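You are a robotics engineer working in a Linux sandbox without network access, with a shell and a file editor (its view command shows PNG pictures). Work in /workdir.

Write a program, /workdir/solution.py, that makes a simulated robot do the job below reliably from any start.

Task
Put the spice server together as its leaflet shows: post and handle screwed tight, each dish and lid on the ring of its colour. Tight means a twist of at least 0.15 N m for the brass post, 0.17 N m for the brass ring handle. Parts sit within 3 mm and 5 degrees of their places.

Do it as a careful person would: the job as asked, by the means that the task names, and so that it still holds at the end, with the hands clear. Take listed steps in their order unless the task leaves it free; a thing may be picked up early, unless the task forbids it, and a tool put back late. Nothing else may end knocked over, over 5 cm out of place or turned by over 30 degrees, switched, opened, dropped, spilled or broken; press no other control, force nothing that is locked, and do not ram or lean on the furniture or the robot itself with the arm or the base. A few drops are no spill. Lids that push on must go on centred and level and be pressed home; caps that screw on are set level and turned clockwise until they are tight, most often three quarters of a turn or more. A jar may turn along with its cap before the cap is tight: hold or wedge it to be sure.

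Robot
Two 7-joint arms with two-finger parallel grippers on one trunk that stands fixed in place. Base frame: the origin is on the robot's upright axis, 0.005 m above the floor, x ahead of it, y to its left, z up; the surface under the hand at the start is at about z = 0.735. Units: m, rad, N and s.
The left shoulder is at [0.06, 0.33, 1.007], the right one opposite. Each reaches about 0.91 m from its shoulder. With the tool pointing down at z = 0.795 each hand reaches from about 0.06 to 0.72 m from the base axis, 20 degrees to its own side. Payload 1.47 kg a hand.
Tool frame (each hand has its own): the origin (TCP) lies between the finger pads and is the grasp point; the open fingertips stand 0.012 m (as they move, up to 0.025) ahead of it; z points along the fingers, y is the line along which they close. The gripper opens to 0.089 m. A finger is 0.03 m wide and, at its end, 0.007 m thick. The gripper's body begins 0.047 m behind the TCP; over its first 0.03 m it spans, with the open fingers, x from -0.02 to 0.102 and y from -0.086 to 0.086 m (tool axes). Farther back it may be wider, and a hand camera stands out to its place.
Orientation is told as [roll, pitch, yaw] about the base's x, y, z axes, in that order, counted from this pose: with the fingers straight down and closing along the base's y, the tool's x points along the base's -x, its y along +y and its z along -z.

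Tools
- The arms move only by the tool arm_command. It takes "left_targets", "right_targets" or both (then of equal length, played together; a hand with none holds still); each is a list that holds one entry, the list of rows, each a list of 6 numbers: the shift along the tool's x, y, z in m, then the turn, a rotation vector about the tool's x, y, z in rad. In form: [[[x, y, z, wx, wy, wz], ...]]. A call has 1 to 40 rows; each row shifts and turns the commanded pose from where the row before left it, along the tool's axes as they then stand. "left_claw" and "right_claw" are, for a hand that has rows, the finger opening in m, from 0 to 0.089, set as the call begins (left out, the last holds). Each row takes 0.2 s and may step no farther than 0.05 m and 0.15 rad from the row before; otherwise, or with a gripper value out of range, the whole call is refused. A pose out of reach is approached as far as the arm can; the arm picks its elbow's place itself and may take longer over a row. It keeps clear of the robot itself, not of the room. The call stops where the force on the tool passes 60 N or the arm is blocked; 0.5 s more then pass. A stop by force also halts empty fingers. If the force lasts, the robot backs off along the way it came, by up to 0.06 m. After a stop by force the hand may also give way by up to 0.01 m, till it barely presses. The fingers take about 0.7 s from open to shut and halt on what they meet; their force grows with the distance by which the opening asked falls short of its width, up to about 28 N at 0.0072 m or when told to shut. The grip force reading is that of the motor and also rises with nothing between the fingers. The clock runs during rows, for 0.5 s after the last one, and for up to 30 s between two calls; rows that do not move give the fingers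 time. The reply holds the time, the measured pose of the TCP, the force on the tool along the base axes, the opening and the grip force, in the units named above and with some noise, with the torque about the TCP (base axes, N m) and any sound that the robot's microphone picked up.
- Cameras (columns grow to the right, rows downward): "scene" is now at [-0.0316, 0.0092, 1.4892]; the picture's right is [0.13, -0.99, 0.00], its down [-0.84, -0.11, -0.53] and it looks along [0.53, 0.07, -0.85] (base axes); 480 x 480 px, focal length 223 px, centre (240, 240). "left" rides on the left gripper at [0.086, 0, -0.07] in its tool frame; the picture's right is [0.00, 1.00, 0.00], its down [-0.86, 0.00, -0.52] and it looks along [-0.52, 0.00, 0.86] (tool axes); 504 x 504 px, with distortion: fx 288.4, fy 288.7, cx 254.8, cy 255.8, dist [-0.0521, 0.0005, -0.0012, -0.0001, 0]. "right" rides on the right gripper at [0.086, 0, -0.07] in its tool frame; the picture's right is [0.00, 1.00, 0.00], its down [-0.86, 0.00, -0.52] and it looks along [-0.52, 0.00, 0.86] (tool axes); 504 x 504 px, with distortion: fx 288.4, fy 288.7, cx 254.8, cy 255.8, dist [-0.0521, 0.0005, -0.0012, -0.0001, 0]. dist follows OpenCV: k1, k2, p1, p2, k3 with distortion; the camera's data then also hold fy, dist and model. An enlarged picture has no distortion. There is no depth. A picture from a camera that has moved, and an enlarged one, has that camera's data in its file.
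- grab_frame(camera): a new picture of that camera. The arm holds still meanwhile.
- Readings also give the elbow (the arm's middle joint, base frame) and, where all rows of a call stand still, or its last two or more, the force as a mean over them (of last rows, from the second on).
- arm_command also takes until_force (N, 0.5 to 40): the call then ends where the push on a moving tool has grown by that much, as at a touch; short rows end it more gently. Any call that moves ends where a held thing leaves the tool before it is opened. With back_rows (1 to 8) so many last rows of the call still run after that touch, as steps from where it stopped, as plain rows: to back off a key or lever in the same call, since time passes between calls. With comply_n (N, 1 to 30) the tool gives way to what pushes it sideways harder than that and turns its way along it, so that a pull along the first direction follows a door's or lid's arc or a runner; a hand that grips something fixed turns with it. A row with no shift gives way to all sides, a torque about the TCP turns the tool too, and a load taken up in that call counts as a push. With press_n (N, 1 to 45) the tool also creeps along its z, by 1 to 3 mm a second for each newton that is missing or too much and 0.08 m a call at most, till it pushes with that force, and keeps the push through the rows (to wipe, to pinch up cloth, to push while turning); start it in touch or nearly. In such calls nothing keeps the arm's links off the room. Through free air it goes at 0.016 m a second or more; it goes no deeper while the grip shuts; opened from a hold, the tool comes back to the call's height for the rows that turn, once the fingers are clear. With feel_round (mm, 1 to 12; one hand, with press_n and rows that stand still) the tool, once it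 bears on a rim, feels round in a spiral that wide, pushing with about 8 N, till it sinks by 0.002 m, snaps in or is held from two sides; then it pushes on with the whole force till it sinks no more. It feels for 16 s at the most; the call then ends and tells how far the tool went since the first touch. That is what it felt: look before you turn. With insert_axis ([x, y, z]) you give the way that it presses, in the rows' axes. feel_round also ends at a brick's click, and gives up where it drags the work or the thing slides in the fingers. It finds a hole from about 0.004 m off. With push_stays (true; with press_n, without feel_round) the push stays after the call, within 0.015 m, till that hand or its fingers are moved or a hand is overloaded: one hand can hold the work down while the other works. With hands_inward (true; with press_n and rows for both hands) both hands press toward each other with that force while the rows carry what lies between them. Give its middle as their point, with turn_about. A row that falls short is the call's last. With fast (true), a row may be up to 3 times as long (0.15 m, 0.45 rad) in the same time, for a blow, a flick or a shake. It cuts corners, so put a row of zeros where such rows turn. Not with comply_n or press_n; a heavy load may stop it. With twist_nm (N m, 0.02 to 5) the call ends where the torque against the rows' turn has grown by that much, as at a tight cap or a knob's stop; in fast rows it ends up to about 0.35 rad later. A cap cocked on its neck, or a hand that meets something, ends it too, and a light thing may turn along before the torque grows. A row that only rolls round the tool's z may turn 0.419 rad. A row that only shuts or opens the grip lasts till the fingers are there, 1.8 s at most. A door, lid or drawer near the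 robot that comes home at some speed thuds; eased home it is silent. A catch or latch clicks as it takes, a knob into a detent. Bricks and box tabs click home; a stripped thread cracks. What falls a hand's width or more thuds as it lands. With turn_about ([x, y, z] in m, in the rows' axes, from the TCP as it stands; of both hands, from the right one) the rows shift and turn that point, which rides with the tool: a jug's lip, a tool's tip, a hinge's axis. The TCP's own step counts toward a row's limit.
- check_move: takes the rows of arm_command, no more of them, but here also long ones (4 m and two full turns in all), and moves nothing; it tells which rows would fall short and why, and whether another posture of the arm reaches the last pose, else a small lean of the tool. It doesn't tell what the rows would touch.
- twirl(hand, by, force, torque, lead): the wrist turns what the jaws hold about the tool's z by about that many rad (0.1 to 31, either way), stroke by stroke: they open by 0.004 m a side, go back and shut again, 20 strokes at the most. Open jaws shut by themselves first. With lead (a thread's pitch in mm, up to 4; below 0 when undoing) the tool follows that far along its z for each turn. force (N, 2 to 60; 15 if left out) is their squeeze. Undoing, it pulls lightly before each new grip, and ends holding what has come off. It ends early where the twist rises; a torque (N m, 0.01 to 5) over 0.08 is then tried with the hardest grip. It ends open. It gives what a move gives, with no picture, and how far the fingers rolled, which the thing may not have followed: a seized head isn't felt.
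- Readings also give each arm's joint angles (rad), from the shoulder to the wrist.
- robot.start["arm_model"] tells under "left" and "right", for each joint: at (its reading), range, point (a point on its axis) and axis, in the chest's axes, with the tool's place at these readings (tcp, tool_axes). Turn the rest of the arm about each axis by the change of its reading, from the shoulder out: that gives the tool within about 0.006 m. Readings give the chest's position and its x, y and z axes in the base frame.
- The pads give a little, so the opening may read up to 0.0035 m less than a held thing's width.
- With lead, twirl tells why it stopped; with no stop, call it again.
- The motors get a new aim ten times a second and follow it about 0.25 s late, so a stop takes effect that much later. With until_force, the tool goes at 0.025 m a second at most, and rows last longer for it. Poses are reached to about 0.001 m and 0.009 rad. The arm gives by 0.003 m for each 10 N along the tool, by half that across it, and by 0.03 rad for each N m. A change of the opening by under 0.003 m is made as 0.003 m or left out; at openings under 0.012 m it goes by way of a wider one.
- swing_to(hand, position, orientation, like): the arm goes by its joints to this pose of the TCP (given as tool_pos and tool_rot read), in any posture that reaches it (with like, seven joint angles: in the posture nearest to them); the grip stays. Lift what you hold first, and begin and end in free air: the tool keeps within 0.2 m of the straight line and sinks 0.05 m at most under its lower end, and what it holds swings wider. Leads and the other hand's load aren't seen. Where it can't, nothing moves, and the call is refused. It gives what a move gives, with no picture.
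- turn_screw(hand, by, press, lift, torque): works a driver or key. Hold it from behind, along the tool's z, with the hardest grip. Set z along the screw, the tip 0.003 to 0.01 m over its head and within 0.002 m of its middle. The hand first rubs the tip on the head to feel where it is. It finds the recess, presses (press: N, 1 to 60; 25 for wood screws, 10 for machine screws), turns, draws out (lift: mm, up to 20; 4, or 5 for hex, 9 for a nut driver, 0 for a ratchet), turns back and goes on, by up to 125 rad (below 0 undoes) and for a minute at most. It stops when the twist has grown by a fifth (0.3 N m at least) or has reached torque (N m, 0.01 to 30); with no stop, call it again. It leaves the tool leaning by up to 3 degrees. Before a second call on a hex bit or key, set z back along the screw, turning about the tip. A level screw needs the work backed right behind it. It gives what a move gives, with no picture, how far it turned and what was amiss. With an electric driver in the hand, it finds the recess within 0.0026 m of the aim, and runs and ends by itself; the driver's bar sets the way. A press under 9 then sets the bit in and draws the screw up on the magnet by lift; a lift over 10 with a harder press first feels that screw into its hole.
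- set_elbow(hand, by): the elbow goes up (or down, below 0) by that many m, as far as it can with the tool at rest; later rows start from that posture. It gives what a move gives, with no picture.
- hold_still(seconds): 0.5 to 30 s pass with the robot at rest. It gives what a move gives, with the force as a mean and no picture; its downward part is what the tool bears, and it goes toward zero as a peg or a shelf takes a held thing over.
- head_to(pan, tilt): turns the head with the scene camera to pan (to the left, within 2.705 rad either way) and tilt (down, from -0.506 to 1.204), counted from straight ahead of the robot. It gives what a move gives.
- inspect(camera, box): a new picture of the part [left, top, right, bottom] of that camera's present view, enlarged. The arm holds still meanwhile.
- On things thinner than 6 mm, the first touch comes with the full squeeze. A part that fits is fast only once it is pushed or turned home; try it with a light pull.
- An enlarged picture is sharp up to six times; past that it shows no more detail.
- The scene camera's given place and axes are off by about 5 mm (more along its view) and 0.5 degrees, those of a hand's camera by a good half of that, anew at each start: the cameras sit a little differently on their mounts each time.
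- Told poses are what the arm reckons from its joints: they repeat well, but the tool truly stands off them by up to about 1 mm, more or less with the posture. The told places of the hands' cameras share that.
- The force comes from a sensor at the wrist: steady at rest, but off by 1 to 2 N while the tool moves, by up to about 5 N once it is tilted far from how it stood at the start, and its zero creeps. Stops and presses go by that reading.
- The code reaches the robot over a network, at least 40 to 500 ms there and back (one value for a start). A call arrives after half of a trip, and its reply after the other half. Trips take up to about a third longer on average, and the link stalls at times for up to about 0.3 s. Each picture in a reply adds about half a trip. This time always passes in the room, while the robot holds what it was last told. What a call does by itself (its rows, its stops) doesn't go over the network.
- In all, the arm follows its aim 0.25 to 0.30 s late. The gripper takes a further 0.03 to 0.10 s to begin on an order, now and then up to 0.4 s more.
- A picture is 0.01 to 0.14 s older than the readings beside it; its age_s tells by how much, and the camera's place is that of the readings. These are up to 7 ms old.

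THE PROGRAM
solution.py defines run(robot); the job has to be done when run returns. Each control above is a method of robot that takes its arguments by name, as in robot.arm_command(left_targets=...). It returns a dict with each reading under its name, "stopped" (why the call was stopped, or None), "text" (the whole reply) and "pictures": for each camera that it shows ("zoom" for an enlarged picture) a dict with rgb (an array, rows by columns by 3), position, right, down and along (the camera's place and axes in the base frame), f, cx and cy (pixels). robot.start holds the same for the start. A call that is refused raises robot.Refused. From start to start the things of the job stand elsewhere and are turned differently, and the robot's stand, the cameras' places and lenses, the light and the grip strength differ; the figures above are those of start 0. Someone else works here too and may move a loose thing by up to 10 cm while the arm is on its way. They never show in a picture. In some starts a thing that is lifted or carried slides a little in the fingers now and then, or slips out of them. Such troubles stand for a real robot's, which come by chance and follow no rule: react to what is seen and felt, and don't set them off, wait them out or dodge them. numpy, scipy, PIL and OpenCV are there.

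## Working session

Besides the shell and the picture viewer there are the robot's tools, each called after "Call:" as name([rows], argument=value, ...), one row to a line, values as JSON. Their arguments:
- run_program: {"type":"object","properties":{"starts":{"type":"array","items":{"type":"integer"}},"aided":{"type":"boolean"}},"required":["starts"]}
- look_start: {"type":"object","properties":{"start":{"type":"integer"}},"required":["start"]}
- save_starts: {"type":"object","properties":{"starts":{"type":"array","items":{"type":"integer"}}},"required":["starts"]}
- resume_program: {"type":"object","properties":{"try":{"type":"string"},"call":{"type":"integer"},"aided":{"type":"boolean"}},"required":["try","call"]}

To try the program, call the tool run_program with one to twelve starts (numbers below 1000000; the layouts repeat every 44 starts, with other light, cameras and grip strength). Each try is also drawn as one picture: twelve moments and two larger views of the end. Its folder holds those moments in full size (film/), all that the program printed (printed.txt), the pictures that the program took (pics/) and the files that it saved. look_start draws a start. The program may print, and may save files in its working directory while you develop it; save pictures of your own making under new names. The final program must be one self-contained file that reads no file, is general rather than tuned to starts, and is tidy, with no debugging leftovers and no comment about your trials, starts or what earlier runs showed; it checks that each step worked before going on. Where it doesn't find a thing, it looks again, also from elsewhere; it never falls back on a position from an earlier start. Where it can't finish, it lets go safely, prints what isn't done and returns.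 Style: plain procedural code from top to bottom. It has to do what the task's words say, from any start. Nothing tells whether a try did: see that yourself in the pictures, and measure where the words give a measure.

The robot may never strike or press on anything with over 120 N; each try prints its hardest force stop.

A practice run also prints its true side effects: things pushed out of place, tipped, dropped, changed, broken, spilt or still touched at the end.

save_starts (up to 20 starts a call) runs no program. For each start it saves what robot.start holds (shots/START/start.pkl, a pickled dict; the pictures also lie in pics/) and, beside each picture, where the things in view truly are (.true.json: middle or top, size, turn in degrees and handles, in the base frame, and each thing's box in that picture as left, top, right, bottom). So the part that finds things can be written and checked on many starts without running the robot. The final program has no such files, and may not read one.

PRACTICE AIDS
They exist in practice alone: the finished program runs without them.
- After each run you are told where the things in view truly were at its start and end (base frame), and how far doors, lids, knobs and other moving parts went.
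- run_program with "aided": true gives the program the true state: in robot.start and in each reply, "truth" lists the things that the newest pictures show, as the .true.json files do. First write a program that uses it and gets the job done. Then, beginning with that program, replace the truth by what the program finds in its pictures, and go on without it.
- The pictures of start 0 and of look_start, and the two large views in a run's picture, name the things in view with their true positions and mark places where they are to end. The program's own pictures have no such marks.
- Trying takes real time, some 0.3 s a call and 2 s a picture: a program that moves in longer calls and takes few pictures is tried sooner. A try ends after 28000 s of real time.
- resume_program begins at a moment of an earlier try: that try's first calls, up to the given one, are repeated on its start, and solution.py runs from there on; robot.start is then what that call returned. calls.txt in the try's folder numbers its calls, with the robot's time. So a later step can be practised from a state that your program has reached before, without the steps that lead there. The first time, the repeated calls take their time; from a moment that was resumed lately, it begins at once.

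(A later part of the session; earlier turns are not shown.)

```bash
cd /workdir && cat src/g_find.py src/h_search.py src/i_look.py
```

```text
# ---------------------------------------------------------------- finding the stand, the board and the leaflet

def table_grid(height, cell):
    """Points that cover the table at a height."""
    return np.stack(np.meshgrid(np.arange(0.15, 0.95, cell), np.arange(-0.5, 0.65, cell), [height],
                                indexing='ij'), -1)[:, :, 0]


def seen_at(views, images, points):
    """The mean of what the views' images show at points in the room."""
    total, count = 0, 0
    for view, image in zip(views, images):
        pixels, depth = project(view, points)
        free = pixels_at(view['range'], pixels) > depth
        total, count = total + (pixels_at(image, pixels).T * free.T).T, count + free
    return (total.T / np.maximum(count, 1).T).T


def guess_stand(views):
    """Where a cedar disc with a ring of each colour shows best."""
    cell = 0.004
    grid = table_grid(world['level'] + 0.022, cell)
    shown = {paint: seen_at(views, [paint_match(view['hsv'], paint) for view in views], grid)
             for paint in COLOURS + ('cedar',)}
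    wood = ndimage.gaussian_filter(shown['cedar'], 0.045 / cell)
    rings = {colour: ndimage.gaussian_filter(shown[colour], 0.012 / cell) for colour in COLOURS}
    yaws = np.arange(60) * np.pi / 30
    scores = np.array([(wood + 0.1) * np.prod([
        0.1 + ndimage.shift(rings[colour], -(spin(UP, yaw) @ place)[:2] * world['mm'] / cell, order=0)
        for colour, place in RING_PLACES.items()], 0) for yaw in yaws])
    k, i, j = np.unravel_index(np.argmax(scores), scores.shape)
    return dict(kind='stand', p=grid[i, j] - 0.022 * UP, R=spin(UP, yaws[k]))


def best_span(places, votes, cell):
    """The stretch round zero that collects the most votes."""
    edges = np.arange(-0.5, 0.5, cell)
    total = np.cumsum(np.histogram(places, len(edges), (-0.5 - cell, 0.5 - cell), weights=votes)[0])
    return edges[np.argmin(np.where(edges < 0, total, np.inf))], edges[np.argmax(np.where(edges > 0, total, -np.inf))]


def measure_board(views):
    """The rectangle that has the colour of the surface round the stand."""
    cell, centre = 0.002, parts['stand']['p']
    samples = centre + 0.125 * np.array([heading(a) for a in np.linspace(1.6, 4.7, 60)])
    alike = []
    for view in views:
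        lab = cv2.GaussianBlur(view['lab'], (0, 0), 1)
        grey = np.median(pixels_at(lab, project(view, samples)[0]), 0)
        alike.append(np.where(length((lab - grey) / [0.35 * grey[0], 7, 7]) < 1, 1.0, -1.0))
    grid = table_grid(world['level'], cell).reshape(-1, 3)
    grid = grid[(length(grid - centre) > 0.12) & (length(grid - centre) < 0.46)]
    votes = seen_at(views, alike, grid)
    most = -np.inf
    for yaw in np.radians(np.arange(-25, 25, 0.5)):
        x, y, _ = ((grid - centre) @ spin(UP, yaw)).T
        near, far = best_span(x, votes * (abs(y) < 0.18), cell)
        right, left = best_span(y, votes * (x > near) * (x < far), cell)
        near, far = best_span(x, votes * (y > right) * (y < left), cell)
        total = votes[(x > near) & (x < far) & (y > right) & (y < left)].sum()
        if total > most:
            most, R = total, spin(UP, yaw)
            world['board'] = dict(p=centre + R @ [(near + far) / 2, (right + left) / 2, 0], R=R,
                                  half=np.array([far - near, left - right]) / 2 + 0.002)


def measure_leaflet(views):
    """The leaning plane behind the board on which the cameras agree about what they see."""
    board = world['board']
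    patch = lattice(np.linspace(-0.14, 0.14, 57), np.linspace(0.01, 0.13, 25), [0], 0)[:, :3]
    lights = [cv2.GaussianBlur(view['lab'][..., 0], (0, 0), 1.2) for view in views]
    most = -np.inf
    for yaw in bearing(board['R'][:, 0]) + np.radians(np.arange(-14, 15, 1.5)):
        R = leaning(yaw + np.pi, np.radians(70))
        feet = board['p'] + np.outer(np.arange(0.16, 0.36, 0.002), board['R'][:, 0])
        shown = np.array([seen_at([view], [light], feet[:, None] + patch @ R.T) for view, light in zip(views, lights)])
        agreement = length(unit(shown - shown.mean(-1, keepdims=True)).sum(0))
        if agreement.max() > most:
            most = agreement.max()
            world['leaflet'] = dict(p=feet[np.argmax(agreement)], R=R)


# ---------------------------------------------------------------- finding the loose parts

# kind: height in mm of its thickest place, and the tilts in degrees at which it can come to rest
RESTS = {'post': (83, (90, 83, 97, 0)), 'handle': (12, (104, 88, 118, 0)),
         'dish': (22, (0, 25, 64, 95, 180)), 'lid': (18, (0, 20, 115))}
SURE = 0.48    # a part that looks this much like itself needs no further search


def new_part(name, p, R):
    colour, _, kind = name.rpartition(' ')
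    return dict(kind=kind, colour=colour, p=p, R=R)


def others_of(name, part, within=0.12):
    """The known parts that are near enough to hide some of this one."""
    return [other for key, other in parts.items() if key != name and distance_to(other, middle_of(part)) < within]


def by_eye(views):
    """The views, grouped by where they were taken from."""
    groups = {}
    for view in views:
        groups.setdefault(next((key for key in groups if length(view['told'] - key) < 0.01), tuple(view['told'])),
                          []).append(view)
    return list(groups.values())


def border(view, point):
    """How far a point lies inside a view, in m."""
    pixel, depth = project(view, point)
    return min(*pixel, *(view['range'].shape[::-1] - pixel)) * depth / view['f']


def best_views(views, point):
    """From each eye, the view that holds a point best."""
    best = [max(group, key=lambda view: (min(border(view, point), 0.06), view['f'])) for group in by_eye(views)]
    return [view for view in best if border(view, point) > 0.01]


def unlike_table(view):
    """How much each pixel differs from the table top's colour, from 0 to 1."""
    board = world['board']
    beside = lattice(np.linspace(-1, 0.6, 20), [-1.5, -1.35, -1.2, 1.2, 1.35, 1.5], [0], 0)[:, :3]
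    beside = board['p'] + beside * [*board['half'], 0] @ board['R'].T
    samples = pixels_at(view['hsv'], project(view, beside)[0])[in_sight(view, beside, ())]
    if len(samples) < 15:
        return 1.0
    hue, saturation, _ = np.median(samples, 0)
    return np.clip(np.hypot((view['hsv'][..., 0] - hue) / 4, (view['hsv'][..., 1] - saturation) / 0.1) - 1, 0, 1)


def paint_spots(views, paint):
    """Places on the table where several views show a paint, the clearest first."""
    grid = np.stack([table_grid(world['level'] + rise, 0.004) for rise in np.arange(-0.004, 0.07, 0.008)], 2)
    shown = 0.3 + np.mean([seen_at(group, [paint_match(view['hsv'], paint) * unlike_table(view) - 0.3 for view in group],
                                   grid) for group in by_eye(views)], 0)
    shown = ndimage.gaussian_filter(shown ** 3, (2, 2, 0.7), mode='nearest')
    peaks = (shown == ndimage.maximum_filter(shown, (11, 11, 11))) & (shown > 0.05)
    spots = grid[peaks]
    outside = np.max(on_board(spots), 0)
    merit = (shown / (0.1 + ndimage.uniform_filter(shown, (30, 30, 1))))[peaks] / (1 + (np.maximum(outside, 0) / 0.1) ** 2)
    merit *= np.where(distance_to(parts['stand'], spots) < 0.008, 0.3, 1)
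    local = (spots - world['leaflet']['p']) @ world['leaflet']['R']
    open_table = ((local[:, 2] > 0.012) | (abs(local[:, 0]) > 0.25)) & (outside < 0.2)
    return list(spots[open_table][np.argsort(-merit[open_table])])


def likeness(part, views, shifts):
    """For each shift of a part, how well its outline divides its paint from other colours."""
    total = np.zeros(len(shifts))
    for view in views:
        edges, count = edges_in_view(part, view, 4.5)
        edges = {key: value[edges['outer']] for key, value in edges.items()}
        moved = project(view, middle_of(part) + shifts)[0] - project(view, middle_of(part))[0]
        step = 0.002 * edges['normal'] * edges['density'][:, None]
        inner, outer = ((edges['pixel'] + side * step)[:, None] + moved for side in (-1, 1))
        contrast = length(pixels_at(view['lab'], inner) - pixels_at(view['lab'], outer))
        inside, outside = (paints_match(view, part, pixels, edges['paint']) for pixels in (inner, outer))
        total += np.sum(np.minimum(contrast / 15, 1) * inside * (1 - 0.6 * outside), 0) / count
    return total / max(len(views), 1)


def guesses(name, views, spot, tilt):
    """The likeliest poses of a part that rests at a tilt with its thickest place near a spot."""
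    on_stand = length((spot - parts['stand']['p'])[:2]) < 0.125
    rises = np.arange(0, 0.05, 0.005) if on_stand else np.linspace(-BOARD_THICKNESS, 0, 3)
    shifts = lattice(*[np.linspace(-0.021, 0.021, 15)] * 2, rises, 0)[:, :3]
    found = []
    count = 1 if tilt in (0, 180) else {'post': 48, 'handle': 24}.get(name, 12)
    for toward in np.arange(count) * 2 * np.pi / count:
        part = new_part(name, np.zeros(3), leaning(toward, np.radians(tilt)))
        part['p'] = spot - to_world(part, RESTS[part['kind']][0] * UP)
        part['p'][2] += world['level'] - outside_of(part)[:, 2].min()
        scores = likeness(part, views, shifts)
        found.append(dict(part, p=part['p'] + shifts[np.argmax(scores)], score=scores.max()))
    return [part for part in sorted(found, key=lambda part: -part['score'])[:2] if part['score'] > 0.25]


def outside_of(part):
    return carried(part_balls(part['kind']), part['p'], part['R'])[:, :3]


def could_rest(part):
    """Whether a part lies on something, without being sunk into it."""
    points = outside_of(part)
    height = points[:, 2].min() - world['level']
    gap = min(distance_to(other, points).min() for other in parts.values())
    return height > -BOARD_THICKNESS - 0.006 and gap > -0.004 and (height < 0.006 or gap < 0.006)


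def sureness(part, views):
    """How much a fitted part looks like itself, from 0 to 1."""
    return np.sqrt(part['score'] * likeness(part, views, np.zeros((1, 3)))[0]) * part['coat'] * min(1, part['seen'] / 1.5)


def search(name, views, spots):
    """The best fit of a part at any of the spots that no other loose part takes up."""
    best = dict(sure=0.0)
    free = [spot for spot in spots if all(distance_to(parts[key], spot) > 0.01 for key in parts if key != 'stand')]
    for tilt in RESTS[name.split()[-1]][1]:
        for spot in free[:10]:
            near = best_views(views, spot)
            for guess in guesses(name, near, spot, tilt):
                found = fit(guess, near, 0.006, others_of(name, guess))
                found['sure'] = sureness(found, near) * could_rest(found)
                best = max(best, found, key=lambda part: part['sure'])
            if best['sure'] > SURE:
                return best
    return best


def find_parts(names, views):
    """Fits each of these parts where it was, and searches the table for those that are not there."""
    for name in [name for name in names if name in parts]:
        part = parts[name]
        near = best_views(views, middle_of(part))
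        parts[name] = found = fit_nearby(part, near, 0.005, others_of(name, part))
        found['sure'] = max(sureness(found, near), SURE * in_place(name) * looks_right(found))
        if found['sure'] < 0.7 * SURE or length(found['p'] - part['p']) > 0.005:
            del parts[name]
    spots = {}
    for name in sorted(set(names) - set(parts), key=lambda name: (' ' not in name, name)):
        paints = ['paprika', 'yellow'] if name == 'yellow dish' else name.split()[:-1] or ['brass']
        spots.update({paint: paint_spots(views, paint) for paint in paints if paint not in spots})
        found = search(name, views, spots[paints[0]][:3 * len(paints) - 3] + spots[paints[-1]])
        if found['sure'] > 0.6 * SURE:
            parts[name] = found


# ---------------------------------------------------------------- looking

def locate_stand(views, reach, calibrate=False):
    """Fits the stand where it was, else where it shows best; what is built on it goes along."""
    riders = [parts[name] for name in mounted]
    found = dict(score=0.0)
    if 'stand' in parts:
        found = fit(parts['stand'], views, reach, riders, True, calibrate)
    if found['score'] < 0.5:
        move_stand(guess_stand(views))
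        found = fit(parts['stand'], views, 0.015, [parts[name] for name in mounted], True, calibrate)
    if found['score'] < 0.35:
        raise Trouble('the stand is not to be seen')
    move_stand(found)
    if calibrate:
        world['level'] = found['p'][2]


def move_stand(stand):
    for name in mounted:
        turn = stand['R'] @ parts['stand']['R'].T
        parts[name].update(p=stand['p'] + turn @ (parts[name]['p'] - parts['stand']['p']), R=turn @ parts[name]['R'])
    parts['stand'] = stand


def close_views(robot, hand):
    """Pictures of the stand from two directions, each also with the hand rolled half round."""
    views, before = [], np.zeros(3)
    target = middle_of(parts['stand'])
    for distance in (0.23, 0.13):
        q, R, cost = viewpoints(hand, target, distance)
        rolled = q.copy()
        rolled[:, 6] -= np.pi * np.sign(q[:, 6])
        order = np.argsort(cost + 3 * R[:, :, 2] @ before + 0.5 * abs(abs(q[:, 6]) - np.pi / 2))
        for k in order:
            if abs(rolled[k, 6]) < 2.7 and leg_clearance(hand, q[k], rolled[k]).min() > 0.025:
                for posture in sorted((q[k], rolled[k]), key=lambda posture: abs(posture - joints_of(hand))[6]):
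                    travel(robot, hand, posture)
                    settle(robot)
                    views.append(picture(robot, hand, target, 0.135))
                before = R[k, :, 2]
                break
    return views


def get_bearings(robot):
    """Finds the stand, and measures on it the set's size and how the cameras sit on their mounts."""
    for hand in HANDS:
        park(robot, hand)
    settle(robot)
    wide = [picture(robot, camera, TABLE_MIDDLE + [0.07, 0, 0], 0.4) for camera in CAMERAS]
    locate_stand(wide, 0.015, calibrate=True)
    measure_board(wide)
    measure_leaflet(wide)
    views = list(wide)
    for hand in HANDS:
        views += close_views(robot, hand)
        park(robot, hand)
    locate_stand(views, 0.012, calibrate=True)
    measure_board(wide)
    measure_leaflet(wide)
    world['calibrated'] = True


def stand_views(robot):
    return [picture(robot, camera, middle_of(parts['stand']) + 0.04 * UP, 0.15) for camera in CAMERAS]


def near_views(robot, halves):
    """Pictures of the table from nearer by and from other sides."""
    views = []
    world['surveyed'] = False
    for hand, half in zip(HANDS, halves):
        for shift in (-0.1, 0.12) * (hand not in held):
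            target = half + shift * world['board']['R'][:, 0]
            q, _, cost = viewpoints(hand, target, 0.24)
            if len(q):
                travel(robot, hand, q[np.argmin(cost + chance.random(len(q)))])
                settle(robot)
                views.append(picture(robot, hand, target, 0.3))
        park(robot, hand)
    return views


def survey(robot, doubted=None):
    """Draws both arms back and finds every part anew; one that is missing or doubted is looked for from nearer by."""
    for hand in HANDS:
        park(robot, hand)
    settle(robot)
    board = world['board']
    halves = [board['p'] + board['R'] @ [0.02, side * 0.17, 0] for side in (1, -1)]
    views = [picture(robot, camera, half, 0.28) for camera in CAMERAS for half in halves]
    locate_stand(views, 0.006)
    measure_board(views)
    if mounted:
        views += stand_views(robot)
    fixed = tight + [base_of(name) for name in ORDER if name in parts and base_of(name) in mounted
                     and length(parts[name]['p'] - seat_of(name)[0]) < 0.02]
    names = [name for name in ORDER if name not in fixed and name not in [grip['name'] for grip in held.values()]]
    find_parts(names, views)
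    if doubted in names and not in_place(doubted):
        parts.pop(doubted, None)
    if any(name not in parts or parts[name]['sure'] < 0.7 * SURE for name in names):
        find_parts(names, views + near_views(robot, halves))
    world['surveyed'] = True
    mounted[:] = [name for name in ORDER if name in fixed or in_place(name)]


def seat_of(name):
    """Where a part's foot belongs, and how far above that it first meets its seat."""
    colour, _, kind = name.rpartition(' ')
    seat, entry = SEATS[kind]
    return to_world(parts['stand'], RING_PLACES.get(colour, 0) + seat * UP), (entry - seat) * world['mm']


def base_of(name):
    """The part that this one goes on."""
    return 'post' if name == 'handle' else name.replace('lid', 'dish') if 'lid' in name else 'stand'


def in_place(name):
    """Whether a part sits in its seat; one with a thread may still stand high."""
    if name not in parts:
        return False
    seat, entry = seat_of(name)
    off = parts[name]['p'] - seat
    highest = entry - 0.001 if name in THREADS else 0.002
    return length(off[:2]) < 0.0027 and -0.003 < off[2] < highest and tilt_of(parts[name]) < np.radians(4)


def refit(name, part, views, reach, standing=False, hiding=()):
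    found = fit_nearby(part, views, reach, others_of(name, part) + list(hiding), standing)
    print('    refit', name, *np.round([found[k] for k in ('score', 'match', 'coat', 'seen')], 2), np.round(1e3 * (found['p'] - part['p']), 1), round(np.degrees(length(vector_of(found['R'] @ part['R'].T))), 1), views[-1]['id'])
    if not looks_right(found):
        raise Trouble(f'the {name} is not where it was')
    return found
```

```bash
cd /workdir && cat src/j_plan.py src/k_carry.py
```

```text
# ---------------------------------------------------------------- planning grips

# where a part can be gripped: height and width there in mm, and a cost
WAISTS = {'post': ((83, 25.6, 0), (49, 10.8, 0.3), (30, 10.8, 1)), 'handle': ((30.8, 38.2, 0), (5.3, 24, 0.3)),
          'dish': ((26.5, 58.2, 0),), 'lid': ((48.2, 17.6, 0),)}
# where it can touch the pads: mm from their middle line and from their tips
PAD_SPOTS = ((0, 12), (0, 8), (6, 8), (-6, 8), (0, 5.2), (9, 5.5), (-9, 5.5), (0, 4), (10.5, 4), (-10.5, 4),
             (11.7, 3.3), (-11.7, 3.3))
HOVER = 0.06    # the hand comes straight down, and goes straight up, by this much


def tool_for(grip, p, R):
    """The tool poses that put a gripped part at poses p, R."""
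    axes = R @ np.swapaxes(grip['R'], -1, -2)
    return p - (axes @ grip['p'][..., None])[..., 0], axes


def part_in(hand):
    """The part in a hand, where it is now."""
    p, R = pose_of(hand)
    return new_part(held[hand]['name'], p + R @ held[hand]['p'], R @ held[hand]['R'])


def note_grip(hand, part):
    p, R = pose_of(hand)
    held[hand].update(p=(part['p'] - p) @ R, R=R.T @ part['R'])


def floor_gap(hand, grip, p, R):
    """The gap from the hand to the table and the surroundings, with the fingers open or shut."""
    balls = np.vstack([hand_balls(grip['open']), hand_balls(grip['shut'])])
    balls[:, 3] *= 1.15
    return clearance(hand, carried(balls, p, R), skip=list(parts))


def room_for(hand, grip, p, R):
    """The gap that the open hand keeps on its way down to tool poses; zero where it can't go."""
    gap = np.where(floor_gap(hand, grip, p, R) > 0.001, 0.1, 0)
    for width, rise in [(grip['shut'] + 0.003, 0)] + [(grip['open'], rise) for rise in np.linspace(0, HOVER, 5)]:
        k = np.flatnonzero(gap > 0.002)
        balls = carried(hand_balls(width), p[k] + rise * UP, R[k])
        own = ((balls[..., :3] - p[k, None]) @ R[k] - grip['p'][k, None]) @ grip['R'][k] / world['mm']
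        clear = (shape_distance(grip['kind'], own) * world['mm'] - balls[..., 3]).min(1) > 0.0008
        gap[k] = np.minimum(gap[k], clearance(hand, balls, skip=[grip['name']], floor=False)) * clear
    return gap * (gap > 0.002)


def rate(hand, grip, p, R):
    """For tool poses at a part: the postures that hover over them, and what each costs."""
    gap = room_for(hand, grip, p, R) * (R[:, 2, 2] < 0.1)
    k = np.flatnonzero(gap)
    q, cost = np.zeros((len(p), 7)), np.full(len(p), np.inf)
    if len(k):
        q[k], strain = postures(hand, p[k] + HOVER * UP, R[k])
        low, miss = inverse(hand, q[k], p[k], R[k], 8)
        fine = (miss < 3e-4) & (low[:, 3] > LEAST_BEND) & (clearance(hand, arm_balls(hand, low)) > 0.012)
        cost[k] = np.where(fine, strain + 2 * np.maximum(0, 1 - gap[k] / 0.016) ** 2, np.inf)
    return q, cost + 6 * np.maximum(0, R[:, 2, 2] + 0.3)


def some_of(grip, k):
    return dict(grip, p=grip['p'][k], R=grip['R'][k])


def grips_on(hand, name, height, width, play):
    """For each slant of the hand to a part's axis, the best grip on the part as it lies: grips, postures, costs."""
    part = parts[name]
    kind = part['kind']
    sides = np.radians([90, -90] if kind == 'handle' else np.arange(0, 360, 15))
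    side, slant = (a.ravel() for a in np.meshgrid(sides, np.radians(np.arange(-104, 105, 13))))
    axes = np.swapaxes(spin(UP, side) @ spin([0, 1, 0], slant) @ FINGERS_DOWN, 1, 2)
    upward = axes @ part['R'][2]
    k = np.flatnonzero((upward[:, 2] < -0.55) & (abs(upward[:, 1]) < 0.36))
    spots = np.array([(x, 0, 1000 * fingertip(width * world['mm']) - depth) for x, depth in PAD_SPOTS]) / 1000
    bites = np.array([min(15 - abs(x), depth) for x, depth in PAD_SPOTS])
    feet = spots - height * world['mm'] * axes[k, None, :, 2]
    grips = dict(name=name, kind=kind, shut=width * world['mm'], open=width * world['mm'] + play,
                 p=feet.reshape(-1, 3), R=np.repeat(axes[k], len(spots), 0))
    room = room_for(hand, grips, *tool_for(grips, part['p'], part['R'])).reshape(len(k), len(spots))
    spot = np.argmax((room > 0) * (np.minimum(room, 0.008) * 500 + bites), 1)
    grips = some_of(grips, np.arange(len(k)) * len(spots) + spot)
    q, cost = rate(hand, grips, *tool_for(grips, part['p'], part['R']))
    end_on = abs(np.sum(unit(spots[spot] - CAMERA_PLACE) * grips['R'][:, :, 2], 1)) > 0.9
    cost += (1.2 * (1 + upward[k, 2]) + 4 * upward[k, 1] ** 2 + 0.25 * slant[k] ** 2 + 1.5 * end_on
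             + 3 * np.maximum(0, 1 - bites[spot] / 8) ** 2)
    best = [min(np.flatnonzero(slant[k] == a), key=lambda i: cost[i]) for a in np.unique(slant[k])]
    best = [i for i in best if np.isfinite(cost[i])]
    return some_of(grips, best), q[best], cost[best]


def plan_placing(hand, grip, R, goals):
    """The best way to set down a gripped part that now has axes R. A goal is a point, a tilt and a cost."""
    poses, closing = [], unit(R @ grip['R'][1] * [1, 1, 0])
    R = shortest_turn(R @ grip['R'][1], closing) @ R
    for point, tilt, price in goals:
        rested = min((spin(closing, side * tilt) @ shortest_turn(R[:, 2], UP) @ R for side in (1, -1)),
                     key=lambda axes: axes[2] @ grip['R'][2])
        for turn in spin(UP, np.arange(24) * np.pi / 12):
            part = new_part(grip['name'], np.zeros(3), turn @ rested)
            poses.append((point - [*middle_of(part)[:2], outside_of(part)[:, 2].min()], part['R'], price))
    places, axes, prices = map(np.array, zip(*poses))
    grips = dict(grip, p=np.tile(grip['p'], (len(poses), 1)), R=np.tile(grip['R'], (len(poses), 1, 1)))
    q, cost = rate(hand, grips, *tool_for(grips, places, axes))
    return q, cost + prices, places, axes


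def plan_transfer(name, goals, variety):
    """The hand, grip and hover posture that take a part to one of the goals most easily, if any does."""
    best, least = None, np.inf
    for play, (height, width, price), hand in product((0.014, 0.005), WAISTS[parts[name]['kind']], HANDS):
        price += 2 * (play < 0.01)
        if price >= least:
            continue
        grips, hovers, costs = grips_on(hand, name, height, width, play)
        costs = costs + price + variety * chance.random(len(costs))
        for k in np.argsort(costs):
            if costs[k] < least:
                q, cost, _, _ = plan_placing(hand, some_of(grips, k), parts[name]['R'], goals)
                total = costs[k] + (cost + 0.04 * abs(q - hovers[k]).sum(1)).min()
                if total < least:
                    best, least = (hand, some_of(grips, k), hovers[k]), total
    print('  plan', name, best and best[0], round(least, 2), best and np.round(np.degrees(np.arctan2(best[1]['R'][0, 2], -best[1]['R'][2, 2]))), best and (round(best[1]['shut'] * 1e3), round(best[1]['open'] * 1e3)))
    return best


def board_goals(name):
    """Ways to lay a part down on the most open place of the board that both hands reach."""
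    points = table_grid(world['level'], 0.01).reshape(-1, 3)
    room = np.min([distance_to(part, points + 0.01 * UP) for key, part in parts.items() if key != name], 0)
    room = np.minimum(room, -1.3 * np.max(on_board(points), 0))
    point = points[np.argmax(np.minimum(room, 0.085) - 0.1 * length(points[:, :2] - [0.42, 0.04]))]
    tilts = {'post': [91], 'handle': [104], 'dish': [0, 64], 'lid': [0, 115]}[name.split()[-1]]
    return [(point + 0.003 * UP, np.radians(tilt), 3 * k) for k, tilt in enumerate(tilts)]


# ---------------------------------------------------------------- picking up and setting down

def close_up(robot, hand, part):
    return picture(robot, hand, middle_of(part), 0.075 if part['kind'] == 'post' else 0.05)


def rise(robot, hand, height):
    move_freely(robot, hand, pose_of(hand)[0] + height * UP, step=0.008)


def lower(robot, hand, p, step=0.002):
    """Goes to a place until the tool meets something; tells how far above that place it ended."""
    move(robot, hand, p, step=step, until_force=4)
    return pose_of(hand)[0][2] - p[2]


def check_hold(hand, grip):
    if not -0.005 < width_of(hand) - grip['shut'] < 0.003:
        print('    width', width_of(hand), grip['shut'], now['text'][-200:])
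        raise Trouble(f"the {grip['name']} is not in the fingers as it should be")


def pick_up(robot, hand, grip, hover):
    name = grip['name']
    park(robot, other_hand(hand))
    set_fingers(robot, hand, grip['open'])
    travel(robot, hand, hover)
    views = []
    for height in (0.025, 0.016):
        settle(robot)
        views.append(close_up(robot, hand, parts[name]))
        parts[name] = refit(name, parts[name], views[-1:], 0.008)
        parts[name] = refit(name, parts[name], views, 0.002)
        p, R = tool_for(grip, parts[name]['p'], parts[name]['R'])
        p[2] += np.clip(0.001 - floor_gap(hand, grip, p, R), 0, 0.0015)
        if floor_gap(hand, grip, p, R) < -0.0005 or clearance(hand, carried(hand_balls(grip['open']), p, R), [name], False) < 0:
            raise Trouble(f'there is no room for this grip on the {name}')
        move_freely(robot, hand, np.append(p[:2], pose_of(hand)[0][2]), R)
        if lower(robot, hand, p + height * UP, 0.005) > 0.004:
            raise Trouble(f'the hand met something over the {name}')
    short = lower(robot, hand, p)
    if short > 0.003:
        raise Trouble(f'the hand met something beside the {name}')
    if now['stopped']:
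        rise(robot, hand, 0.0005 + max(0, fingertip(grip['shut']) - fingertip(grip['open'])))
    set_fingers(robot, hand, 0)
    check_hold(hand, grip)
    held[hand] = dict(grip)
    note_grip(hand, parts.pop(name))
    rise(robot, hand, HOVER)
    sight_load(robot, hand, 0.008)


def sight_load(robot, hand, reach):
    """Measures how the part sits in the fingers."""
    settle(robot)
    check_hold(hand, held[hand])
    part = part_in(hand)
    note_grip(hand, refit(held[hand]['name'], part, [close_up(robot, hand, part)], reach))


def tied(views, part):
    """The views, each shifted to agree with a part that was fitted in it."""
    return [dict(view, told=view['told'] - slip, slack=0.00015) if share > 0.2 else view
            for view, slip, share in zip(views, part['slips'], part['shares'])]


def sight_seat(robot, hand):
    """Measures the held part against its seat, with all cameras; tells the seat's place."""
    settle(robot)
    check_hold(hand, held[hand])
    name, part = held[hand]['name'], part_in(hand)
    views = [picture(robot, camera, part['p'], 0.07 if camera == hand else 0.13) for camera in CAMERAS]
    move_stand(refit('stand', parts['stand'], views, 0.005, True, [part]))
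    views, seat, base = tied(views, parts['stand']), seat_of(name)[0], base_of(name)
    if base != 'stand':
        parts[base] = refit(base, dict(parts[base], p=seat_of(base)[0], R=np.eye(3)), views, 0.003, True, [part])
        views, seat = tied(views, parts[base]), seat + parts[base]['p'] - seat_of(base)[0]
    note_grip(hand, refit(name, part, views, 0.006))
    return seat


def hover_over(robot, hand, goals, variety):
    """Carries the held part over the easiest of its goals, and tells the part's pose there."""
    q, cost, places, axes = plan_placing(hand, held[hand], part_in(hand)['R'], goals)
    cost = cost + 0.04 * abs(q - joints_of(hand)).sum(1) + variety * chance.random(len(q))
    if not np.isfinite(cost.min()):
        raise Trouble(f"the {held[hand]['name']} can't be set down from this grip")
    k = np.argmin(cost)
    travel(robot, hand, q[k])
    return places[k], axes[k]


def release(robot, hand):
    part, grip = part_in(hand), held.pop(hand)
    parts[grip['name']] = part
    set_fingers(robot, hand, max(grip['open'], width_of(hand) + 0.005))
    rise(robot, hand, HOVER)


def put_on_board(robot, hand, variety=0):
    p, R = hover_over(robot, hand, board_goals(held[hand]['name']), variety)
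    lower(robot, hand, tool_for(held[hand], p, R)[0] - 0.007 * UP)
    release(robot, hand)


def line_up(robot, hand, height):
    """Holds the part upright over its seat, by eye; tells the seat's place."""
    for _ in range(5):
        seat, part = sight_seat(robot, hand), part_in(hand)
        off = part['p'] - seat - height * UP
        p, R = tool_for(held[hand], seat + height * UP, shortest_turn(part['R'][:, 2], UP) @ part['R'])
        print('   line up', np.round(off * 1e3, 1), round(np.degrees(tilt_of(part)), 1))
        if off[2] > 0.004:
            move_freely(robot, hand, p + off[2] * UP, R, 0.006)
            lower(robot, hand, p, 0.005)
            continue
        move_freely(robot, hand, p, R, 0.003)
        if length(off[:2]) < 0.0012 and tilt_of(part) < 0.025:
            return seat
    raise Trouble(f"the {held[hand]['name']} does not stay over its seat")


def put_in_seat(robot, hand, variety):
    """Sets a threaded part on its stud with a light push, any other in its seat without one."""
    name = held[hand]['name']
    seat, entry = seat_of(name)
    hover_over(robot, hand, [(seat, 0, 0)], variety)
    deep_enough = entry - 0.002 if name in THREADS else 0.0025
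    for attempt in range(4):
        seat = line_up(robot, hand, entry + 0.005)
        aim = seat + 0.0007 * UP + min(attempt + variety, 2) * 0.0005 * heading(chance.uniform(0, 2 * np.pi))
        move_freely(robot, hand, pose_of(hand)[0] + aim + (entry + 0.002) * UP - part_in(hand)['p'], step=0.002)
        lower(robot, hand, pose_of(hand)[0] + aim - part_in(hand)['p'], 0.0012)
        print('   lowered', np.round((part_in(hand)['p'] - seat) * 1e3, 1), bool(now['stopped']))
        sight_load(robot, hand, 0.005)
        height = part_in(hand)['p'][2] - seat[2]
        print('   seated', np.round((part_in(hand)['p'] - seat) * 1e3, 1), round(np.degrees(tilt_of(part_in(hand))), 1))
        if height < deep_enough and tilt_of(part_in(hand)) < 0.07:
            release(robot, hand)
            mounted.append(name)
            return
        rise(robot, hand, entry + 0.006 - height)
    raise Trouble(f'the {name} does not go into its seat')


def mount(robot, name, variety):
    """Brings a part to its seat; by way of the open board where no one grip serves at both ends."""
    if name not in parts:
        raise Trouble(f'the {name} is not to be seen')
    plan = plan_transfer(name, [(seat_of(name)[0], 0, 0)], variety)
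    if plan:
        pick_up(robot, *plan)
        put_in_seat(robot, plan[0], variety)
        return
    plan = plan_transfer(name, board_goals(name), variety)
    if not plan:
        raise Trouble(f'there is no room to grip the {name}')
    pick_up(robot, *plan)
    put_on_board(robot, plan[0], variety)
```

```bash
cd /workdir && cat src/l_screw.py src/m_run.py dev/logpics.py dev/lib.py dev/mk2.sh dev/sub.py
```

```text
# ---------------------------------------------------------------- screwing

QUARTER = np.pi / 2
TURNING_GRIPS = {'post': (83, 25.6), 'handle': (33, 38.2)}    # height and greatest width in mm


def turning_pose(name, start, angle):
    """The tool's pose, with the fingers round a screwed part, at an angle clockwise from its start axes."""
    height, width = TURNING_GRIPS[name]
    R = spin(-UP, angle) @ start
    return parts[name]['p'] + height * world['mm'] * UP - (fingertip(width * world['mm']) - 0.010) * R[..., 2], R


def plan_strokes(name):
    """The hand, its axes and its hover postures for the longest stroke round a part; leaning if reach is short."""
    angles = np.arange(-52, 53) * np.pi / 60
    balls = hand_balls(TURNING_GRIPS[name][1] * world['mm'] + 0.014)
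    best, most = None, QUARTER
    for lean, hand in product((0, 0.1, 0.2, 0.3, 0.45, 0.6), HANDS):
        if most > np.pi and lean:
            break
        away = heading(bearing(parts[name]['p'] - arms[hand]['point'][0]))
        rolls = (0, np.pi) if lean else np.arange(24) * np.pi / 12
        p, R = turning_pose(name, np.array([aimed(np.sin(lean) * away - np.cos(lean) * UP, roll) for roll in rolls]), 0)
        middles, strain = postures(hand, p + 0.045 * UP, R)
        k = np.argmin(strain + abs(middles[:, 6]))
        if not np.isfinite(strain[k]):
            continue
        p, R = turning_pose(name, R[k], angles)
        high, miss = inverse(hand, middles[k] + np.outer(angles, np.eye(7)[6]) * roll_sense(hand), p + 0.045 * UP, R)
        fine = ((miss < 3e-4) & (high[:, 3] > LEAST_BEND + 0.1) & (clearance(hand, carried(balls, p, R), ['post', name]) > 0.012)
                & (clearance(hand, arm_balls(hand, high)) > 0.02))
        run = np.flatnonzero(fine & (np.cumsum(~fine) == np.cumsum(~fine)[len(fine) // 2]))
        merit = np.ptp(angles[run]) - 0.2 * lean - 0.02 * strain[k] if len(run) else 0
        if merit > most:
            best, most = (hand, R[run[0]], angles[run] - angles[run[0]], high[run]), merit
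    if best is None:
        raise Trouble(f'the {name} is too far away to be turned')
    return best


def turn(robot, hand, name, angle, pace, pitch=0.0, **options):
    """Turns the tool clockwise round a part's axis, following its thread; tells why it stopped early, if it did."""
    p, R = pose_of(hand)
    count = int(np.clip(np.ceil(abs(angle) / pace), 1, 40))
    step = angle / count
    arm = p - parts[name]['p']
    shift = spin(-UP, step) @ arm - arm - UP * pitch * step / (2 * np.pi)
    stop = command(robot, hand, [[*shift @ R, *(-step * UP) @ R]] * count, **options)
    print('     turn', round(angle, 2), options, stop, np.round(now[hand + '_wrist_torque'], 3), np.round(now[hand + '_contact_force'], 1), width_of(hand), np.round(pose_of(hand)[0] * 1e3, 1), joints_of(hand)[6])
    return stop


def angle_reached(hand, start, limit):
    """How far the tool has turned clockwise from its start axes, on a stroke of at most this angle."""
    turned = pose_of(hand)[1] @ start.T
    return (-bearing(turned[:, 0]) - limit / 2 + np.pi) % (2 * np.pi) - np.pi + limit / 2


def take_hold(robot, name, hand, start, angles, hovers):
    """Brings the open fingers round a part on its stud; tells the stroke's angle at which they stand."""
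    park(robot, other_hand(hand))
    set_fingers(robot, hand, TURNING_GRIPS[name][1] * world['mm'] + 0.014)
    angle = 0 if name == 'post' else (bearing(start[:, 1]) - bearing(parts[name]['R'][:, 0])) % QUARTER
    travel(robot, hand, hovers[np.argmin(abs(angles - angle))])
    settle(robot)
    parts[name] = refit(name, parts[name], [close_up(robot, hand, parts[name])], 0.005)
    p, R = turning_pose(name, start, angle)
    move_freely(robot, hand, p + 0.042 * UP, R, 0.005)
    if lower(robot, hand, p, 0.004) > 0.003:
        raise Trouble(f'the hand met something over the {name}')
    return angle


def screw_tight(robot, name):
    """Turns a part stroke by stroke until it twice bears more than the twist asked for.

    The last strokes press down, so that the stand does not turn along. Where the pads slip round
    the post first, the rest of its twist reaches it through the handle.
    """
    hand, start, angles, hovers = plan_strokes(name)
    end = angles[-1] // QUARTER * QUARTER
    pitch, twist = THREADS[name][0] * world['mm'], THREADS[name][1]
    angle = take_hold(robot, name, hand, start, angles, hovers)
    print('  strokes', hand, angles[-1], np.arccos(-start[2, 2]))
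    opening, turned, snug, borne, slipped = width_of(hand), 0, False, 0, 0
    while borne < 2 and not (name == 'post' and slipped > 2):
        if turned > 50 or slipped > 4:
            raise Trouble(f'the {name} does not get tight')
        if turned:
            back = (angle + 0.1) // QUARTER * QUARTER
            if back and turn(robot, hand, name, -back, 0.145):
                raise Trouble(f'the open hand could not turn back round the {name}')
            angle -= back
            move_freely(robot, hand, *turning_pose(name, start, angle), 0.003)
        idle = now[hand + '_wrist_torque'][2]
        set_fingers(robot, hand, 0)
        if width_of(hand) < 0.002:
            raise Trouble(f'the {name} is not between the fingers')
        if snug:
            stop = turn(robot, hand, name, min(end - angle, 0.8), 0.02, twist_nm=twist, press_n=10 + 3 * slipped)
            snug = bool(stop) or idle - now[hand + '_wrist_torque'][2] > 0.08
            borne, slipped = (borne + 1, slipped) if stop else (0, slipped + snug)
        else:
            snug = bool(turn(robot, hand, name, end - angle, 0.14, pitch, twist_nm=0.08))
        gone = angle_reached(hand, start, end) - angle
        angle, turned = angle + gone, turned + max(gone, 1)
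        sink = min(pitch * gone / (2 * np.pi), parts[name]['p'][2] - seat_of(name)[0][2])
        parts[name].update(p=parts[name]['p'] - sink * UP, R=spin(-UP, gone) @ parts[name]['R'])
        print('    turned', round(turned, 2), round(gone, 3), np.round((parts[name]['p'] - seat_of(name)[0]) * 1e3, 1))
        set_fingers(robot, hand, opening)
    rise(robot, hand, 0.045)
    settle(robot)
    views = stand_views(robot)
    locate_stand(views, 0.01)
    parts[name] = refit(name, dict(parts[name], p=seat_of(name)[0]), tied(views, parts['stand']), 0.005)
    print('   screwed', np.round((parts[name]['p'] - seat_of(name)[0]) * 1e3, 1), round(turned, 1), slipped)
    if not in_place(name) or parts[name]['p'][2] - seat_of(name)[0][2] > 0.0018:
        raise Trouble(f'the {name} is not screwed home')
    tight.append(name)


# ---------------------------------------------------------------- the job

def draw_back(robot):
    """Frees the fingers of whatever they don't carry, and lifts the hands clear."""
    settle(robot)
    for hand in HANDS:
        if width_of(hand) < 0.002:
            held.pop(hand, None)
        if hand not in held and 0.002 < width_of(hand) < 0.08 and now[hand + '_grasp_force'] > 5:
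            set_fingers(robot, hand, width_of(hand) + 0.008)
        if clearance(hand, carried(load_balls(hand), *pose_of(hand))) < 0.025:
            move(robot, hand, pose_of(hand)[0] + 0.05 * UP, step=0.008)


def undone():
    return [name for name in ORDER if name not in (tight if name in THREADS else mounted)]


def next_part(attempts):
    """Of the parts in the leaflet's first unfinished step, the one that has been tried least."""
    kind = undone()[0].split()[-1]
    return min((name for name in undone() if name.endswith(kind)), key=attempts.count)


def work_on(robot, name, variety):
    for hand in list(held):
        if held[hand]['name'] != name or held[hand].get('retried'):
            put_on_board(robot, hand, variety)
            return
        held[hand]['retried'] = True
        put_in_seat(robot, hand, variety)
    if name not in mounted:
        mount(robot, name, variety)
    if name in mounted and name in THREADS:
        screw_tight(robot, name)


def give_up(robot):
    """Lays down what the hands hold, if need be right where they are, and draws them back."""
    for careful in (True, False):
        try:
            draw_back(robot)
            for hand in list(held):
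                if careful:
                    put_on_board(robot, hand)
                else:
                    lower(robot, hand, np.append(pose_of(hand)[0][:2], world['level']), 0.005)
                    release(robot, hand)
            for hand in HANDS:
                park(robot, hand)
            break
        except Trouble as why:
            print(f'While letting go: {why}.')
    print('Not done:', ', '.join(undone()) or 'the last check')


def run(robot):
    now.update(robot.start)
    learn_arms(robot.start)
    world.update(level=TABLE_MIDDLE[2], mm=0.001, calibrated=False, surveyed=False)
    attempts, name = [], None
    while attempts.count(None) < MOST_ATTEMPTS:
        doubted, name = name if attempts.count(name) > 1 else None, None
        try:
            draw_back(robot)
            if not world['calibrated']:
                get_bearings(robot)
            survey(robot, doubted)
            print('survey', now['time_s'], *[f"{n[0]}{n.split()[-1][0]}:{float(p.get('sure', 0)):.2f}" for n, p in parts.items() if n not in mounted], *[f"{n[0]}{n.split()[-1][0]}:{np.round((parts[n]['p'] - seat_of(n)[0]) * 1e3, 1)}{np.degrees(tilt_of(parts[n])):.1f}" for n in ORDER if n in parts and length(parts[n]['p'] - seat_of(n)[0]) < .02])
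            if not undone():
                print('The spice server is put together.')
                return
            name = next_part(attempts)
            if attempts.count(name) == MOST_ATTEMPTS:
                break
            print(name, now['time_s'])
            work_on(robot, name, attempts.count(name))
        except Trouble as why:
            print(f'Looking again: {why}.')
        attempts.append(name)
    give_up(robot)


import pickle, copy, time as _time
LOG=[]; STATES=[]
_mv=make_view
def make_view(picture,camera,solids):
    LOG.append((dict(picture,rgb=cv2.imencode('.png',picture['rgb'])[1]),camera,None,None,copy.deepcopy((world,parts,mounts,held,mounted,tight,{k:v for k,v in now.items() if k not in('pictures','text')}))))
    v=_mv(picture,camera,solids); v['id']=len(LOG)-1; return v
_run=run
def run(robot):
    t=_time.time()
    try: _run(robot)
    finally:
        pickle.dump(LOG,open('log.pkl','wb')); print('real',round(_time.time()-t),'cpu',round(_time.process_time()),'pics',len(LOG))
import builtins as _b
_lines=[]
def print(*a):
    s=' '.join(map(str,a)); _lines.append(s); open('log.txt','a').write(s+'\n')
    if s.startswith(('Looking','Not done','The spice','While','real')): _b.print(s[:110])
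_upd=None
class _Now(dict):
    def update(self,r):
        if r.get('sound') or 'sound' in r.get('text','').lower() or 'heard' in r.get('text','').lower(): print('SOUND',r.get('time_s'),[l for l in r['text'].split('\n') if 'sound' in l.lower() or 'heard' in l.lower()])
        dict.update(self,r)
now=_Now()
import sys,glob,pickle,time
sys.path.insert(0,'/workdir/dev')
exec(''.join(open(f).read() for f in sorted(glob.glob('/workdir/src/[a-z]_*.py'))))
exec(open('/workdir/dev/common.py').read())
from tru import truth
def unview(e):
    return make_view(dict(e[0],rgb=cv2.imdecode(e[0]['rgb'],1)),e[1],robot_solids() if len(e)>4 else [])
def reset():
    world.clear(); parts.clear(); world.update(level=.75,mm=.001,surveyed=False); mounted.clear()
    for m in mounts.values(): m[:]=0
NAMES={'stand':'round cedar stand','post':'brass post','handle':'brass ring handle','yellow dish':'yellow paprika dish','green dish':'green cumin dish','blue dish':'blue salt dish','board':'grey wooden board',**{c+' lid':f'small {c} cone lid' for c in COLOURS}}
def true_fit(name,t,vs):
    fs=[]
    for tw in ([0] if t['tilt']<3 else np.arange(24)*np.pi/12 if name=='post' else np.arange(8)*np.pi/4):
        p=new_part(name,np.zeros(3),leaning(tw,np.radians(t['tilt']))); p['p']=t['centre']-middle_of(p); fs.append((likeness(p,vs,lattice(*[[-.003,0,.003]]*3,0)[:,:3]).max(),tw,p))
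    return max((fit(p,vs,.006) for _,_,p in sorted(fs)[-3:]),key=lambda f:f['score'])
ALL=[c+' '+k for k in('lid','dish') for c in COLOURS]+['post','handle']
import copy,re
def load(run):
    global LOG
    d=glob.glob(f'/workdir/runs/{run}')[0]; LOG=pickle.load(open(d+'/log.pkl','rb'))
    learn_arms(pickle.load(open(f"/workdir/shots/{int(d.split('start')[1])%44}/start.pkl",'rb'))); return LOG
def state(i):
    w,p,m,h,mo,ti,n=copy.deepcopy(LOG[i][4])
    for a,b in ((world,w),(parts,p),(mounts,m),(held,h),(now,n)): a.clear(); a.update(b)
    mounted[:]=mo; tight[:]=ti
    v=unview(LOG[i]); v['id']=i; return v
def axis_off(a,b): return round(float(np.degrees(np.arccos(min(1,a['R'][:,2]@b['R'][:,2])))),2)
cd /workdir; cat src/[a-z]_*.py dev/logpics.py - > solution.py
def sub(p,*pairs):
    p='/workdir/src/'+p; s=open(p).read()
    for a,b in pairs:
        assert a in s,(p,a); s=s.replace(a,b)
    open(p,'w').write(s)
def between(p,a,b,new):
    p='/workdir/src/'+p; s=open(p).read(); i=s.index(a); j=s.index(b,i) if b else len(s)
    open(p,'w').write(s[:i]+new+s[j:])
```

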